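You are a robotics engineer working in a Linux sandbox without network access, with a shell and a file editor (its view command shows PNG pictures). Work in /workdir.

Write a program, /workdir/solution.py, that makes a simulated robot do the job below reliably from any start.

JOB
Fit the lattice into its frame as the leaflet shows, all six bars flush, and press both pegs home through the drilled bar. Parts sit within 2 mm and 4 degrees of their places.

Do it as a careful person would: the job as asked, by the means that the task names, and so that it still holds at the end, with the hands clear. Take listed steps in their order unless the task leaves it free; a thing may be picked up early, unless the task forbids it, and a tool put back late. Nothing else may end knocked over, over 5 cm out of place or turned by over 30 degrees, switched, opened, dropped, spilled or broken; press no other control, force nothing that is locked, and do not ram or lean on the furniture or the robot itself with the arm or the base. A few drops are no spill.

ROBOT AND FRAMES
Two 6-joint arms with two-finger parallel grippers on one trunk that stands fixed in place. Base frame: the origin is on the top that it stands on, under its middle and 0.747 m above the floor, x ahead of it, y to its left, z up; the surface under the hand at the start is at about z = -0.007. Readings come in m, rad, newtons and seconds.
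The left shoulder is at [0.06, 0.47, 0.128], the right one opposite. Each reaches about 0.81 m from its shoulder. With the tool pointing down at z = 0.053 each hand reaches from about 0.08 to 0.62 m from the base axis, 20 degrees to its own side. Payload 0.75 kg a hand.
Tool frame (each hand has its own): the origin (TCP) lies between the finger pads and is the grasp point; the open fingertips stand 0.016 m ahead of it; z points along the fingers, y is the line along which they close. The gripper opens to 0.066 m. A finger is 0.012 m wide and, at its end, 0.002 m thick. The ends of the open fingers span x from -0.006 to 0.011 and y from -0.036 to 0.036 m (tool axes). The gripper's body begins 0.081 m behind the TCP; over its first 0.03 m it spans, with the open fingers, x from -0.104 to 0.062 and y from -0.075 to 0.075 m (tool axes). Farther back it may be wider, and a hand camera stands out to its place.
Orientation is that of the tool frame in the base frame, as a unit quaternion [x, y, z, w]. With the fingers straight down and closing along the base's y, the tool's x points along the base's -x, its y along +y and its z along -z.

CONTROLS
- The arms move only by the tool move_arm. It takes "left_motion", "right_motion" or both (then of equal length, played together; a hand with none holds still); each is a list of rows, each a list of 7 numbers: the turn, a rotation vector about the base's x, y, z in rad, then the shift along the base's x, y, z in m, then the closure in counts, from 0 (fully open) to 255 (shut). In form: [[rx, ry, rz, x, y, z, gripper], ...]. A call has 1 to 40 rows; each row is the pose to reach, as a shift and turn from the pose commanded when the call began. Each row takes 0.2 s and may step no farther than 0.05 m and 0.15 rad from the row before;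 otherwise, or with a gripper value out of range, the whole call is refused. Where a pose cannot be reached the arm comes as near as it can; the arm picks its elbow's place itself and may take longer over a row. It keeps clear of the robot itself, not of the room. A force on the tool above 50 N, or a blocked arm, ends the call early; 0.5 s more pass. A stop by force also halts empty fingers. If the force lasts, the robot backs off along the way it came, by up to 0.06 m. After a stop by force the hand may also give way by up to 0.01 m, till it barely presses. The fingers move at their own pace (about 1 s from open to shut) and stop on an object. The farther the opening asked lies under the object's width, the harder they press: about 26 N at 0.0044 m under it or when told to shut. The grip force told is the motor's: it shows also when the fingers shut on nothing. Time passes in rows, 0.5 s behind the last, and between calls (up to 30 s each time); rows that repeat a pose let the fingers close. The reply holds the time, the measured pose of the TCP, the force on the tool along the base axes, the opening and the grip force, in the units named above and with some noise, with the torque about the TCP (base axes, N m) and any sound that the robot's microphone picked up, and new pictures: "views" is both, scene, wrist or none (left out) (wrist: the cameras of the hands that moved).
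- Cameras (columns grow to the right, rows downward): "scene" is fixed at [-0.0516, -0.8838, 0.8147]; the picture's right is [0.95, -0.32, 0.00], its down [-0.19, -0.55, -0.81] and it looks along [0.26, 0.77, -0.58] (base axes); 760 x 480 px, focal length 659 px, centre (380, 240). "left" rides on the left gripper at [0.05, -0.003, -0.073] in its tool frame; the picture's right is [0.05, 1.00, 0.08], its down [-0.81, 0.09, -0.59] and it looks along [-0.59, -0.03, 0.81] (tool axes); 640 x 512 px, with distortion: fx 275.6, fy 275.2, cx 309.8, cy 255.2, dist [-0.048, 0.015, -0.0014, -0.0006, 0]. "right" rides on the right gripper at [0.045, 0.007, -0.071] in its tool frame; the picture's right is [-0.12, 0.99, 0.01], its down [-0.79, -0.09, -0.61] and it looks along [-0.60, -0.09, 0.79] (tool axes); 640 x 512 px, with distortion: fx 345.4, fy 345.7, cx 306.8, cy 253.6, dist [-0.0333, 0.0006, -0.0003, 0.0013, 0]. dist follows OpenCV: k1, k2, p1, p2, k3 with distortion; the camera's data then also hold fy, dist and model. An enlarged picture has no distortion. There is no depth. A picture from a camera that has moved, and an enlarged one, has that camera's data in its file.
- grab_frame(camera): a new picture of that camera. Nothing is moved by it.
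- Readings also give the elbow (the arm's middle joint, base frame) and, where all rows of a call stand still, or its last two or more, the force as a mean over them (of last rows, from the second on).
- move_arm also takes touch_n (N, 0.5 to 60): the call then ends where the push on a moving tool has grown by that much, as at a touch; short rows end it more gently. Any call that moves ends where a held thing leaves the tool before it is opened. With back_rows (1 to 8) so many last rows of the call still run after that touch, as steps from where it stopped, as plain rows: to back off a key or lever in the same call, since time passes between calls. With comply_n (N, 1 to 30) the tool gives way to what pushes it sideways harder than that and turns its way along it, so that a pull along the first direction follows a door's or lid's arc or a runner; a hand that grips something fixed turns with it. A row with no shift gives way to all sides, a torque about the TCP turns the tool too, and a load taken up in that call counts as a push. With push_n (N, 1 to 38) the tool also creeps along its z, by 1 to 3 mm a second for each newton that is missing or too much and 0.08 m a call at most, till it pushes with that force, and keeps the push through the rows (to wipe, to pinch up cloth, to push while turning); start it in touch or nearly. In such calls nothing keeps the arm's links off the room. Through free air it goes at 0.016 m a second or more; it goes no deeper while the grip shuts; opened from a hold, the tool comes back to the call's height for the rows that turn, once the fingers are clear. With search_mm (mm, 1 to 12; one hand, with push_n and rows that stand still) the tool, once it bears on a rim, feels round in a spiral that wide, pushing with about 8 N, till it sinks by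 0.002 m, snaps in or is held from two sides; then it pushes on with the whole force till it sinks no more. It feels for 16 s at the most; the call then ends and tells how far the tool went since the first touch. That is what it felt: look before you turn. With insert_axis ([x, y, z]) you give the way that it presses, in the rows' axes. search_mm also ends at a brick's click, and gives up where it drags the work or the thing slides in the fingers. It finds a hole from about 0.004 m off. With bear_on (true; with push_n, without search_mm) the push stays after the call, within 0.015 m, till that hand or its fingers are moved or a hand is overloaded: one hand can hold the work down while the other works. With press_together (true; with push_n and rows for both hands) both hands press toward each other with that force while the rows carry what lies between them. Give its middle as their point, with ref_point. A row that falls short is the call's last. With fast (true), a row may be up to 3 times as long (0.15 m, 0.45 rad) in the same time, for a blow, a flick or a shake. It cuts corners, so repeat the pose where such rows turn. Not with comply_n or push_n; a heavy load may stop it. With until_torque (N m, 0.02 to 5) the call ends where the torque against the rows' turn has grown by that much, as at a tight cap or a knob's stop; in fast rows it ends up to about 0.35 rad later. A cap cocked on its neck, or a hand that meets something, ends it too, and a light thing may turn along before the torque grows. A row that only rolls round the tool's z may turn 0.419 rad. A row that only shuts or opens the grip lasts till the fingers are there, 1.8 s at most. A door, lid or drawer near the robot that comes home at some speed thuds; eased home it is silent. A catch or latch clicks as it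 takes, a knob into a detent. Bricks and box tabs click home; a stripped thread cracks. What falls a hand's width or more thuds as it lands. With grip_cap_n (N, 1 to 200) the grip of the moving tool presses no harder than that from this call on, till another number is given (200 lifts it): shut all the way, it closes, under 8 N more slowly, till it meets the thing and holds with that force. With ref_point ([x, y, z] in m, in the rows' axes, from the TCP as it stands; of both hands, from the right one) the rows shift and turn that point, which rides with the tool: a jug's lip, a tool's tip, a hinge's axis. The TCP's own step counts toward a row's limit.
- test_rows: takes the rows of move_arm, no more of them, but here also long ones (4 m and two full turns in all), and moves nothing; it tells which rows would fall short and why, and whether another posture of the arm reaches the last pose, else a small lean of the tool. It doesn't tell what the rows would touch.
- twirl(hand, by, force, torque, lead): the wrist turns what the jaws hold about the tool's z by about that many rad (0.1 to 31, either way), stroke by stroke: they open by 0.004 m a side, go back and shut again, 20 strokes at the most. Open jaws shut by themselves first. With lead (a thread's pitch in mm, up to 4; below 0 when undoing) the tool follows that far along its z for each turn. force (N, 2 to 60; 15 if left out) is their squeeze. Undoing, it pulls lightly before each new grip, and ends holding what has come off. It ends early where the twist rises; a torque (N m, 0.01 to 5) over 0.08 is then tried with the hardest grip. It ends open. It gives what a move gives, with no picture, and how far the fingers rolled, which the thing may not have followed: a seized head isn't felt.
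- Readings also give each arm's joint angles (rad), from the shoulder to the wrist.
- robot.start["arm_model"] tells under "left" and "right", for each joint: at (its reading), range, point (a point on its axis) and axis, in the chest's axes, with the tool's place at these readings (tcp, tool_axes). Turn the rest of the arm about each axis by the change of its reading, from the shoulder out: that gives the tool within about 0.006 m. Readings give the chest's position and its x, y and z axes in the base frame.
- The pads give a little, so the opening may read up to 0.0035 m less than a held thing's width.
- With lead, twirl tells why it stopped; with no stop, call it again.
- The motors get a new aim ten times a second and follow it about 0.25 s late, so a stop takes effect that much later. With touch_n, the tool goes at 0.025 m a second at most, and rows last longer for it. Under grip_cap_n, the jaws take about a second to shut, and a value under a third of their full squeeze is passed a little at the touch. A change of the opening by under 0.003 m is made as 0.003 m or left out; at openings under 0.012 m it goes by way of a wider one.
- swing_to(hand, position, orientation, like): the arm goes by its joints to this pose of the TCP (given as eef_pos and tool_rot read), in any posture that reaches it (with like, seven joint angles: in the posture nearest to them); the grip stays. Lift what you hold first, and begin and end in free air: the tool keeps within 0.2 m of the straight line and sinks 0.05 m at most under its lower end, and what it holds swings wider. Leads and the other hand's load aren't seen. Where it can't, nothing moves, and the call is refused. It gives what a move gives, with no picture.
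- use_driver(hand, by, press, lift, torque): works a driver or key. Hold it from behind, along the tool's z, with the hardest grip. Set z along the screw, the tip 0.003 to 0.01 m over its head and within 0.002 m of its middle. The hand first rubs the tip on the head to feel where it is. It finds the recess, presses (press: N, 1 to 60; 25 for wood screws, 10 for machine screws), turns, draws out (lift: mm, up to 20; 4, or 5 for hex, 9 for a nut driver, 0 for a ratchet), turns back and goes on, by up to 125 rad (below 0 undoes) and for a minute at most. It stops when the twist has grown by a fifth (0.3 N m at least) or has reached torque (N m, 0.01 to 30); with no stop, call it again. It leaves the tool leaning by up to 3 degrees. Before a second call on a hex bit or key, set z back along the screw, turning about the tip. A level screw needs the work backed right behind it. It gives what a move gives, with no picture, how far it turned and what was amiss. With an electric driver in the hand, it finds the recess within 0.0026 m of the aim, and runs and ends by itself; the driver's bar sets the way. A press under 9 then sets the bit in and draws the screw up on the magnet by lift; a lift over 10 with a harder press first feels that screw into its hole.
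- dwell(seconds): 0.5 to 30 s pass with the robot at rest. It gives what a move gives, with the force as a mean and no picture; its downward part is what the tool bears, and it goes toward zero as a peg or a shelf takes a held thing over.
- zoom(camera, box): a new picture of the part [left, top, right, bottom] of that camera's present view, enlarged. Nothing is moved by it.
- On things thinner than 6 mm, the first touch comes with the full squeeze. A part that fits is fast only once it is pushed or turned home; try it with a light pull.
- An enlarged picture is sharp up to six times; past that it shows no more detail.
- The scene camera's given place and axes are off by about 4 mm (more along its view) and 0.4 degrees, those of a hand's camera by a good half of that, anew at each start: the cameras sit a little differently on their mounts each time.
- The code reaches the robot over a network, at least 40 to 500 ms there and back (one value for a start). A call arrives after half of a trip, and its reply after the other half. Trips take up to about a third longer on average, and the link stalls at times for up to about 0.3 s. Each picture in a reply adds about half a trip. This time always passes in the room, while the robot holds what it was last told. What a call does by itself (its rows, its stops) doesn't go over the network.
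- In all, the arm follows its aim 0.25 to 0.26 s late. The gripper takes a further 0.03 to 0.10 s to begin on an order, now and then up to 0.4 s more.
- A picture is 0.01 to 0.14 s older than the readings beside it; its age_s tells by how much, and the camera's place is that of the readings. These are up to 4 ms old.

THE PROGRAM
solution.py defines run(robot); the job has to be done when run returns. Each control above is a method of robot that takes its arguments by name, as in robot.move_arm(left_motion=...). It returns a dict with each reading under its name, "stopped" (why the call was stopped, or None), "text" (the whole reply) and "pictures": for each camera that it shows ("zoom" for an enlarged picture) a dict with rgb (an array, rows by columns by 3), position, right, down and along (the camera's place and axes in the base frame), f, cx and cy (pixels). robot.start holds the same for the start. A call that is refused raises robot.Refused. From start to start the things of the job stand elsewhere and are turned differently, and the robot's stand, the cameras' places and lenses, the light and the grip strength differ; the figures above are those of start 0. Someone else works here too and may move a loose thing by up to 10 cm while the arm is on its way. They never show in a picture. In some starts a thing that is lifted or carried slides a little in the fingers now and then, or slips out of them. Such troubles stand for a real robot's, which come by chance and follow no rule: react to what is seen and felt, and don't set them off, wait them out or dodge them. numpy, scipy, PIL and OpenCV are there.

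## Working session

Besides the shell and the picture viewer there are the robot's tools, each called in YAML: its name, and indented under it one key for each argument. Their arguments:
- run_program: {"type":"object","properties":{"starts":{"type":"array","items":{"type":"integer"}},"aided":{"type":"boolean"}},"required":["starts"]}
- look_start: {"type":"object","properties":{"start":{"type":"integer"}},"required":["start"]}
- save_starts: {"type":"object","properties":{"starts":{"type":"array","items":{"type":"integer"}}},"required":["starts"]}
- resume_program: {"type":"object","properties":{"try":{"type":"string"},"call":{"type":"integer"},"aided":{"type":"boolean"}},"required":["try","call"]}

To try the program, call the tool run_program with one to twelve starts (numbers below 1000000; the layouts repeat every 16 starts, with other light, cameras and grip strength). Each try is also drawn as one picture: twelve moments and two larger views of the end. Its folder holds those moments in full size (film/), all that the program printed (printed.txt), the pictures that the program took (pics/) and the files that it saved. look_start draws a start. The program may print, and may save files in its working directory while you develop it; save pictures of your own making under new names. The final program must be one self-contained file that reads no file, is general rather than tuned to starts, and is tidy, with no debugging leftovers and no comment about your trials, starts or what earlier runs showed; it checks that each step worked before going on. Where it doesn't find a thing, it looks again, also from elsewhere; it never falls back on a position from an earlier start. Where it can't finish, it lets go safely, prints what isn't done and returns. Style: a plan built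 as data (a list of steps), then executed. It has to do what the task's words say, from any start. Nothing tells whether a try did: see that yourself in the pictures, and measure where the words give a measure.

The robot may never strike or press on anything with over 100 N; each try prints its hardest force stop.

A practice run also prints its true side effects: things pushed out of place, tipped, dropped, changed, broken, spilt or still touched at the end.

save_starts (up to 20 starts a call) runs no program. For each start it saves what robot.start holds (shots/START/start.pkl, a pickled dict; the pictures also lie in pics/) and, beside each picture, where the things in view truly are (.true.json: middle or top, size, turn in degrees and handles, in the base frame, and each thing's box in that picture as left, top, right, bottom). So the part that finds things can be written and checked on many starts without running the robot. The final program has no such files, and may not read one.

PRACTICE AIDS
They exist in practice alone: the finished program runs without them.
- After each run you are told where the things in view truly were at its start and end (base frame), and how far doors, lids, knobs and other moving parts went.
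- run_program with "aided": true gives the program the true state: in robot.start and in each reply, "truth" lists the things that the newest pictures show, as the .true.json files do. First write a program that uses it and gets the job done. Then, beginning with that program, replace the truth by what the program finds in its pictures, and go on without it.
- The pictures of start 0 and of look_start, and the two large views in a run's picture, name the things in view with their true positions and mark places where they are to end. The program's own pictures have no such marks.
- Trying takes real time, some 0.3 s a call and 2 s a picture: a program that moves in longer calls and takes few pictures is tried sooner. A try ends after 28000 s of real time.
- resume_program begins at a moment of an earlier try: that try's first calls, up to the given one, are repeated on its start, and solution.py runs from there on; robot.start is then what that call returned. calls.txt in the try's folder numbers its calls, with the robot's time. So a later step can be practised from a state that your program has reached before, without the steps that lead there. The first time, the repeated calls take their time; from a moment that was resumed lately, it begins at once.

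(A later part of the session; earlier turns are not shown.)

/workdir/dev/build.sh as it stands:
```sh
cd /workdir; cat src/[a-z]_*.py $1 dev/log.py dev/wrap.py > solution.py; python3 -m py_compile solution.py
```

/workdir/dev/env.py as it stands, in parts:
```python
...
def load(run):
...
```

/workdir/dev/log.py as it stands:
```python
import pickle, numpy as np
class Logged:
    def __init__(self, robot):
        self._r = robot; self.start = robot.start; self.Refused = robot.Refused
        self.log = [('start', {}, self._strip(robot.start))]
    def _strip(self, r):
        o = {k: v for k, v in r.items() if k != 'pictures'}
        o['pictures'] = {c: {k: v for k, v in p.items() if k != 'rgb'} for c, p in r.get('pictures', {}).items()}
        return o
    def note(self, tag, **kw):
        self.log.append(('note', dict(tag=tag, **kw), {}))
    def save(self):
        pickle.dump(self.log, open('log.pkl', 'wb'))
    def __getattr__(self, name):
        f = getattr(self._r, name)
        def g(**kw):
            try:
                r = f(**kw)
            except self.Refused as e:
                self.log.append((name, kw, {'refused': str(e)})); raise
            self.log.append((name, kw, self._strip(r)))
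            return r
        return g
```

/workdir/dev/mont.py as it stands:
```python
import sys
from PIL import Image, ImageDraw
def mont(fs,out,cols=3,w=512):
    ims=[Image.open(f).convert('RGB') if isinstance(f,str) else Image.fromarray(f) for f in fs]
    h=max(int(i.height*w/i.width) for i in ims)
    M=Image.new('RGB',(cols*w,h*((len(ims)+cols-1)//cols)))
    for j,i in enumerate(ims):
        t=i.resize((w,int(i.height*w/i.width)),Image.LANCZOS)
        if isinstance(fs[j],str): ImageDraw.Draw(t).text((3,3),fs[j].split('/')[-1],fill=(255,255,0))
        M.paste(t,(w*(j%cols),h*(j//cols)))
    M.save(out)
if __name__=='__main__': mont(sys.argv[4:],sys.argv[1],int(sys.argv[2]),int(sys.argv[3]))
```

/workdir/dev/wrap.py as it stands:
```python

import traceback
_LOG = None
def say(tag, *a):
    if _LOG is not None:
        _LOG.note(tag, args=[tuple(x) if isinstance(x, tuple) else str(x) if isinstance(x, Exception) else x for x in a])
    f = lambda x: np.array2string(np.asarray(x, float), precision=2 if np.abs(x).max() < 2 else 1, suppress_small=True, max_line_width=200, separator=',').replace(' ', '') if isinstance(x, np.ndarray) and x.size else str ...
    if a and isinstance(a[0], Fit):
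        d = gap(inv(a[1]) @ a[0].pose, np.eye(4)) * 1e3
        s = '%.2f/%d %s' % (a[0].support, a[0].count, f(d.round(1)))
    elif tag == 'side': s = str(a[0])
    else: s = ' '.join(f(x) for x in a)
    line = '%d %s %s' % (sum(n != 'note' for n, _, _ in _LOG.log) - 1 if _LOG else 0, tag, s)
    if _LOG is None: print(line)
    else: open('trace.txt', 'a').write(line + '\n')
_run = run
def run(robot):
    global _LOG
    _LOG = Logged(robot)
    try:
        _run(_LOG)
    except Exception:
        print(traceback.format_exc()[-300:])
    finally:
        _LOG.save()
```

```bash
cd /workdir; ls runs/047_start166/pics/*.png | sed 's/.*\///; s/.png//' | tr '\n' ' '; echo; ls runs/047_start168/pics/*.png | sed 's/.*\///; s/.png//' | tr '\n' ' '; echo; python3 - <<'EOF'
import glob,json,os
for r in ('166','168'):
    fs=sorted(glob.glob(f'/workdir/runs/047_start{r}/pics/*.json'),key=lambda f:int(os.path.basename(f).split('_')[0]))
    print(r,' '.join(f"{os.path.basename(f)[:-5]}:{[round(x,2) for x in json.load(open(f))['position']]}".replace(' ','') for f in fs[52:92]))
EOF
```

```text
000_left 000_right 000_scene 002_left 004_left 005_left 006_left 008_left 009_left 011_left 013_left 015_left 019_right 020_right 022_right 023_right 024_right 026_right 028_right 030_right 032_right 036_left 037_left 046_left 053_left 055_left 065_left 071_left 076_left 077_left 079_left 084_left 091_left 096_left 097_left 098_left 104_left 109_left 114_left 115_left 116_left 122_left 128_left 132_left 134_right 136_right 141_right 149_right 154_right 155_right 156_right 173_left 174_left 178_left 179_left 180_left 182_left 183_left 185_right 186_right 187_right 188_right 189_right 192_left 193_left 198_left 204_left 208_left 209_left 210_left 216_left 217_left 226_left 242_left 244_left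 245_left 246_left 247_left 249_left 251_right 252_right 253_right 254_right 255_right 257_left 258_left 264_left 265_left 271_left 281_left 293_left 294_left 306_left 307_left 308_left 309_left 310_left 312_right 314_right 315_right 316_right 317_right 320_left 321_left 322_left 323_left 324_left 326_right 327_right 328_right 330_right 331_right 334_left 335_left 336_left 337_left 338_left 340_right 341_right 342_right 343_right 344_right 348_left 349_left 350_left 351_left 352_left 354_right 355_right 356_right 357_right 358_right 362_left 363_left 364_left 365_left 366_left 368_right 369_right 370_right 371_right 372_right 375_left 376_left 377_left 378_left 380_left 382_right 383_right 384_right 385_right 386_right 
000_left 000_right 000_scene 002_left 004_left 005_left 006_left 008_left 009_left 011_left 013_left 015_left 019_right 020_right 022_right 023_right 024_right 026_right 028_right 030_right 032_right 036_left 037_left 043_left 050_left 055_left 056_left 058_left 064_left 071_left 076_left 079_right 080_right 086_right 093_right 098_right 099_right 101_right 106_right 112_right 117_right 118_right 119_right 125_right 132_right 136_right 139_left 140_left 146_left 154_left 158_left 159_left 160_left 166_left 168_left 169_left 171_left 172_left 173_left 175_right 176_right 177_right 178_right 179_right 182_left 183_left 188_left 189_left 207_right 208_right 221_left 223_left 224_left 225_left 226_left 228_right 229_right 230_right 231_right 232_right 236_left 237_left 238_left 239_left 240_left 242_right 243_right 244_right 245_right 246_right 250_left 251_left 252_left 253_left 254_left 256_right 257_right 258_right 259_right 261_right 264_left 265_left 266_left 267_left 268_left 270_right 271_right 272_right 273_right 275_right 278_left 279_left 280_left 281_left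 282_left 284_right 285_right 286_right 287_right 289_right 292_left 293_left 294_left 295_left 296_left 298_right 299_right 300_right 301_right 302_right 
166 174_left:[0.19,-0.05,0.12] 178_left:[0.29,0.63,0.37] 179_left:[0.3,0.49,0.37] 180_left:[0.3,0.36,0.37] 182_left:[0.3,0.23,0.37] 183_left:[0.3,0.19,0.36] 185_right:[0.31,-0.64,0.37] 186_right:[0.31,-0.5,0.38] 187_right:[0.32,-0.36,0.37] 188_right:[0.31,-0.23,0.37] 189_right:[0.31,-0.19,0.36] 192_left:[0.16,0.02,0.28] 193_left:[0.16,0.01,0.13] 198_left:[0.16,0.16,0.16] 204_left:[0.17,0.15,0.09] 208_left:[0.18,0.24,0.28] 209_left:[0.26,0.45,0.19] 210_left:[0.22,0.46,0.13] 216_left:[0.26,0.19,0.15] 217_left:[0.26,0.19,0.13] 226_left:[0.26,0.19,0.13] 242_left:[0.28,0.2,0.17] 244_left:[0.23,0.71,0.37] 245_left:[0.24,0.57,0.37] 246_left:[0.24,0.44,0.37] 247_left:[0.24,0.31,0.37] 249_left:[0.24,0.19,0.36] 251_right:[0.25,-0.72,0.37] 252_right:[0.25,-0.58,0.37] 253_right:[0.25,-0.44,0.38] 254_right:[0.26,-0.32,0.37] 255_right:[0.25,-0.19,0.36] 257_left:[0.26,0.45,0.19] 258_left:[0.25,0.46,0.13] 264_left:[0.25,0.2,0.16] 265_left:[0.26,0.2,0.13] 271_left:[0.26,0.2,0.13] 281_left:[0.25,0.2,0.12] 293_left:[0.27,0.21,0.17] 294_left:[0.27,0.21,0.14]
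168 160_left:[0.39,0.19,0.1] 166_left:[0.27,-0.01,0.13] 168_left:[0.29,0.63,0.37] 169_left:[0.3,0.49,0.37] 171_left:[0.3,0.36,0.37] 172_left:[0.3,0.23,0.37] 173_left:[0.3,0.19,0.36] 175_right:[0.31,-0.63,0.38] 176_right:[0.32,-0.49,0.38] 177_right:[0.32,-0.35,0.38] 178_right:[0.31,-0.22,0.37] 179_right:[0.31,-0.18,0.36] 182_left:[0.45,0.23,0.2] 183_left:[0.35,0.2,0.1] 188_left:[0.24,-0.12,0.12] 189_left:[0.24,-0.12,0.11] 207_right:[0.24,-0.24,0.18] 208_right:[0.23,-0.24,0.15] 221_left:[0.23,0.71,0.37] 223_left:[0.24,0.57,0.37] 224_left:[0.24,0.44,0.37] 225_left:[0.24,0.31,0.37] 226_left:[0.24,0.19,0.36] 228_right:[0.25,-0.71,0.38] 229_right:[0.26,-0.57,0.38] 230_right:[0.26,-0.44,0.38] 231_right:[0.25,-0.3,0.37] 232_right:[0.25,-0.18,0.36] 236_left:[0.26,0.67,0.37] 237_left:[0.26,0.53,0.37] 238_left:[0.27,0.4,0.37] 239_left:[0.27,0.27,0.37] 240_left:[0.27,0.19,0.36] 242_right:[0.28,-0.67,0.38] 243_right:[0.28,-0.53,0.38] 244_right:[0.28,-0.4,0.38] 245_right:[0.28,-0.26,0.37] 246_right:[0.27,-0.18,0.36] 250_left:[0.29,0.63,0.37] 251_left:[0.3,0.49,0.37]
```

```bash
cd /workdir && P=runs/047_start166/pics; Q=runs/047_start168/pics; python3 dev/mont.py v/m.png 3 600 $P/210_left.png $P/216_left.png $P/217_left.png $P/226_left.png $P/242_left.png $P/271_left.png $P/281_left.png $Q/166_left.png $Q/173_left.png; sed -n 168,205p runs/047_start166/calls.txt | tr '\n' ';'
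```

```text
168 470.3 s move_arm;169 471.9 s move_arm;170 476.6 s move_arm;171 480.8 s move_arm;172 483.6 s move_arm;173 485.0 s move_arm;174 486.4 s move_arm;175 487.8 s move_arm;176 489.9 s move_arm;177 494.3 s move_arm;178 496.8 s move_arm;179 499.2 s move_arm;180 500.4 s move_arm;181 501.5 s move_arm;182 502.4 s move_arm;183 503.6 s move_arm;184 504.4 s move_arm;185 507.1 s move_arm;186 509.1 s move_arm;187 510.5 s move_arm;188 512.8 s move_arm;189 514.0 s move_arm;190 515.2 s move_arm;191 516.3 s move_arm;192 517.3 s move_arm;193 518.1 s move_arm;194 520.6 s move_arm;195 522.8 s move_arm;196 524.2 s move_arm;197 525.7 s move_arm;198 527.2 s move_arm;199 528.0 s move_arm;200 529.2 s move_arm;201 530.9 s move_arm;202 532.6 s move_arm;203 534.3 s move_arm;204 539.1 s move_arm;205 541.3 s move_arm;
```

View /workdir/v/m.png

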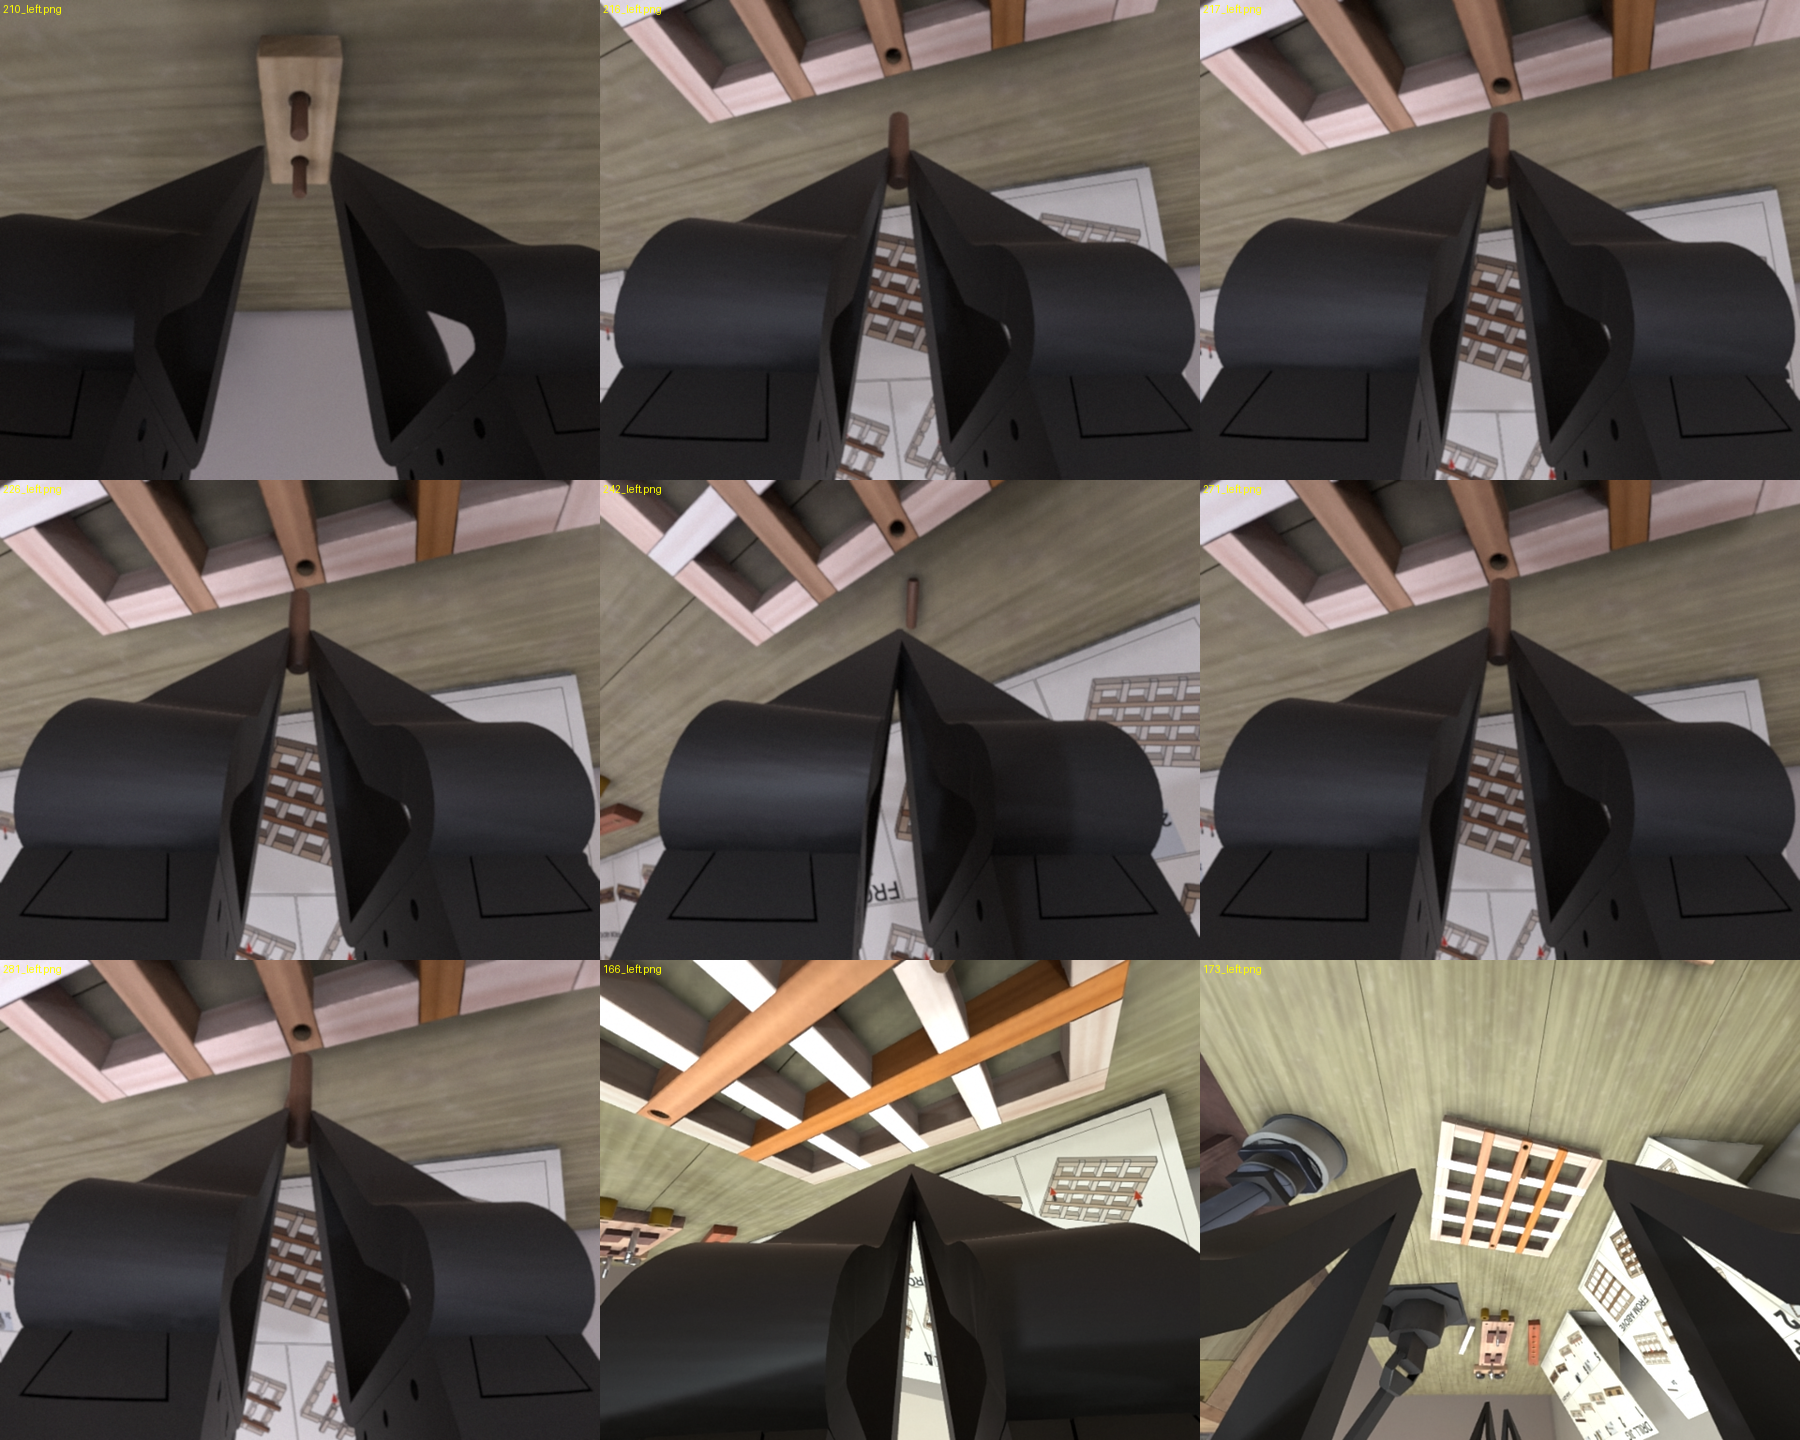

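```bash
cd /workdir && sh dev/build.sh && echo ok
```

```text
ok
```

run_program:
  starts: [166]
  aided: true

```text
start 166: the program ran to its end; ended at 534 s after 212 calls; force stops 0; side effects: none; picture: runs/048_start166/film.png
truly, at the start (base frame, m): lattice frame middle [0.234, 0.168, 0.003], turned -176.0 degrees; pale lattice bar middle [0.319, 0.313, 0.003], turned 4.0 degrees; pale lattice bar middle [0.257, 0.59, 0.003], turned 20.0 degrees; pale lattice bar middle [0.277, -0.05, 0.003], turned 176.0 degrees; brown lattice bar middle [0.321, -0.124, 0.003], turned 8.0 degrees; drilled lattice bar middle [0.287, -0.183, 0.003], turned -180.0 degrees; brown lattice bar middle [0.349, 0.379, 0.003], turned 4.0 degrees; dark peg middle [0.298, 0.467, 0.018], turned 22.0 degrees; dark peg middle [0.335, 0.47, 0.018], turned 69.0 degrees; guide bar middle [0.48, -0.445, 0.001], turned -88.0 degrees; peg block middle [0.317, 0.469, 0.002], turned 4.0 degrees; short rail blank middle [0.264, -0.393, 0.003], turned -90.0 degrees; bush block middle [0.408, -0.663, 0.003], turned 7.0 degrees; brass spacer middle [0.345, -0.267, 0.004], turned -131.0 degrees; drill jig leaflet middle [0.659, -0.402, 0.128], turned -82.0 degrees; brass spacer middle [0.41, -0.245, 0.004], turned -46.0 degrees
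truly, at the end (base frame, m): lattice frame middle [0.237, 0.173, 0.003], turned -177.0 degrees; pale lattice bar middle [0.237, 0.173, 0.003], turned -87.0 degrees; pale lattice bar middle [0.287, 0.176, 0.003], turned -87.0 degrees; pale lattice bar middle [0.187, 0.17, 0.003], turned 93.0 degrees; brown lattice bar middle [0.24, 0.123, 0.003], turned 3.0 degrees; drilled lattice bar middle [0.237, 0.173, 0.003], turned -177.0 degrees; brown lattice bar middle [0.235, 0.223, 0.003], turned 3.0 degrees; dark peg middle [0.338, 0.179, 0.01], turned -32.0 degrees; dark peg middle [0.136, 0.168, 0.01], turned 13.0 degrees; short rail blank middle [0.264, -0.393, 0.003], turned -90.0 degrees; peg block middle [0.316, 0.469, 0.002], turned 4.0 degrees; brass spacer middle [0.345, -0.267, 0.004], turned -131.0 degrees; guide bar middle [0.48, -0.445, 0.001], turned -88.0 degrees; brass spacer middle [0.41, -0.245, 0.004], turned -46.0 degrees; bush block middle [0.408, -0.663, 0.003], turned 7.0 degrees; red wedge middle [0.18, 0.744, 0.018], turned -75.0 degrees
All steps are done.
```

```bash
cd /workdir && ls src dev | head -150 && wc -l src/*.py && ls runs | tail -20
```

```text
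dev:
an1.py
an10.py
an2.py
an3.py
an4.py
an5.py
an6.py
an7.py
an8.py
an9.py
arm.py
build.sh
cal1.py
cal2.py
cal3.py
cal4.py
calls.py
crops.py
drop.py
drop2.py
drop3.py
drop4.py
ed.py
env.py
exp1.py
exp2.py
exp3.py
exp4.py
exp5.py
exp6.py
exp7.py
expc.py
final.py
final_037.py
final_039.py
final_047.py
find.py
fr.pkl
fr.py
fr2.py
fr3.py
kin.py
lay.py
log.py
margins.py
mont.py
pegs.py
pegs2.py
pegs3.py
rel.py
resume.py
seat.py
short.py
show.py
src_016
src_018
src_020
src_029
src_031
src_034
src_037
src_039
src_047
stock.out
stock.py
sum.py
t1.py
t10.py
t11.py
t12.py
t13.py
t14.py
t15.py
t16.py
t17.py
t18.py
t19.py
t2.py
t20.py
t21.py
t22.py
t23.py
t24.py
t25.py
t26.pkl
t26.py
t27.py
t28.pkl
t28.py
t29.py
t3.py
t30.py
t31.py
t32.py
t33.py
t34.py
t35.py
t4.py
t5.py
t6.py
t7.py
t8.py
t9.py
tr.py
truth.py
util.py
vis.py
wrap.py

src:
a_geo.py
b_vis.py
c_arm.py
d_bench.py
e_job.py
  118 src/a_geo.py
  306 src/b_vis.py
  226 src/c_arm.py
  335 src/d_bench.py
  658 src/e_job.py
 1643 total
046_start143
046_start144
046_start146
046_start147
046_start148
046_start151
046_start152
047_start160
047_start161
047_start162
047_start163
047_start164
047_start165
047_start166
047_start167
047_start168
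047_start169
047_start170
047_start171
048_start166
```

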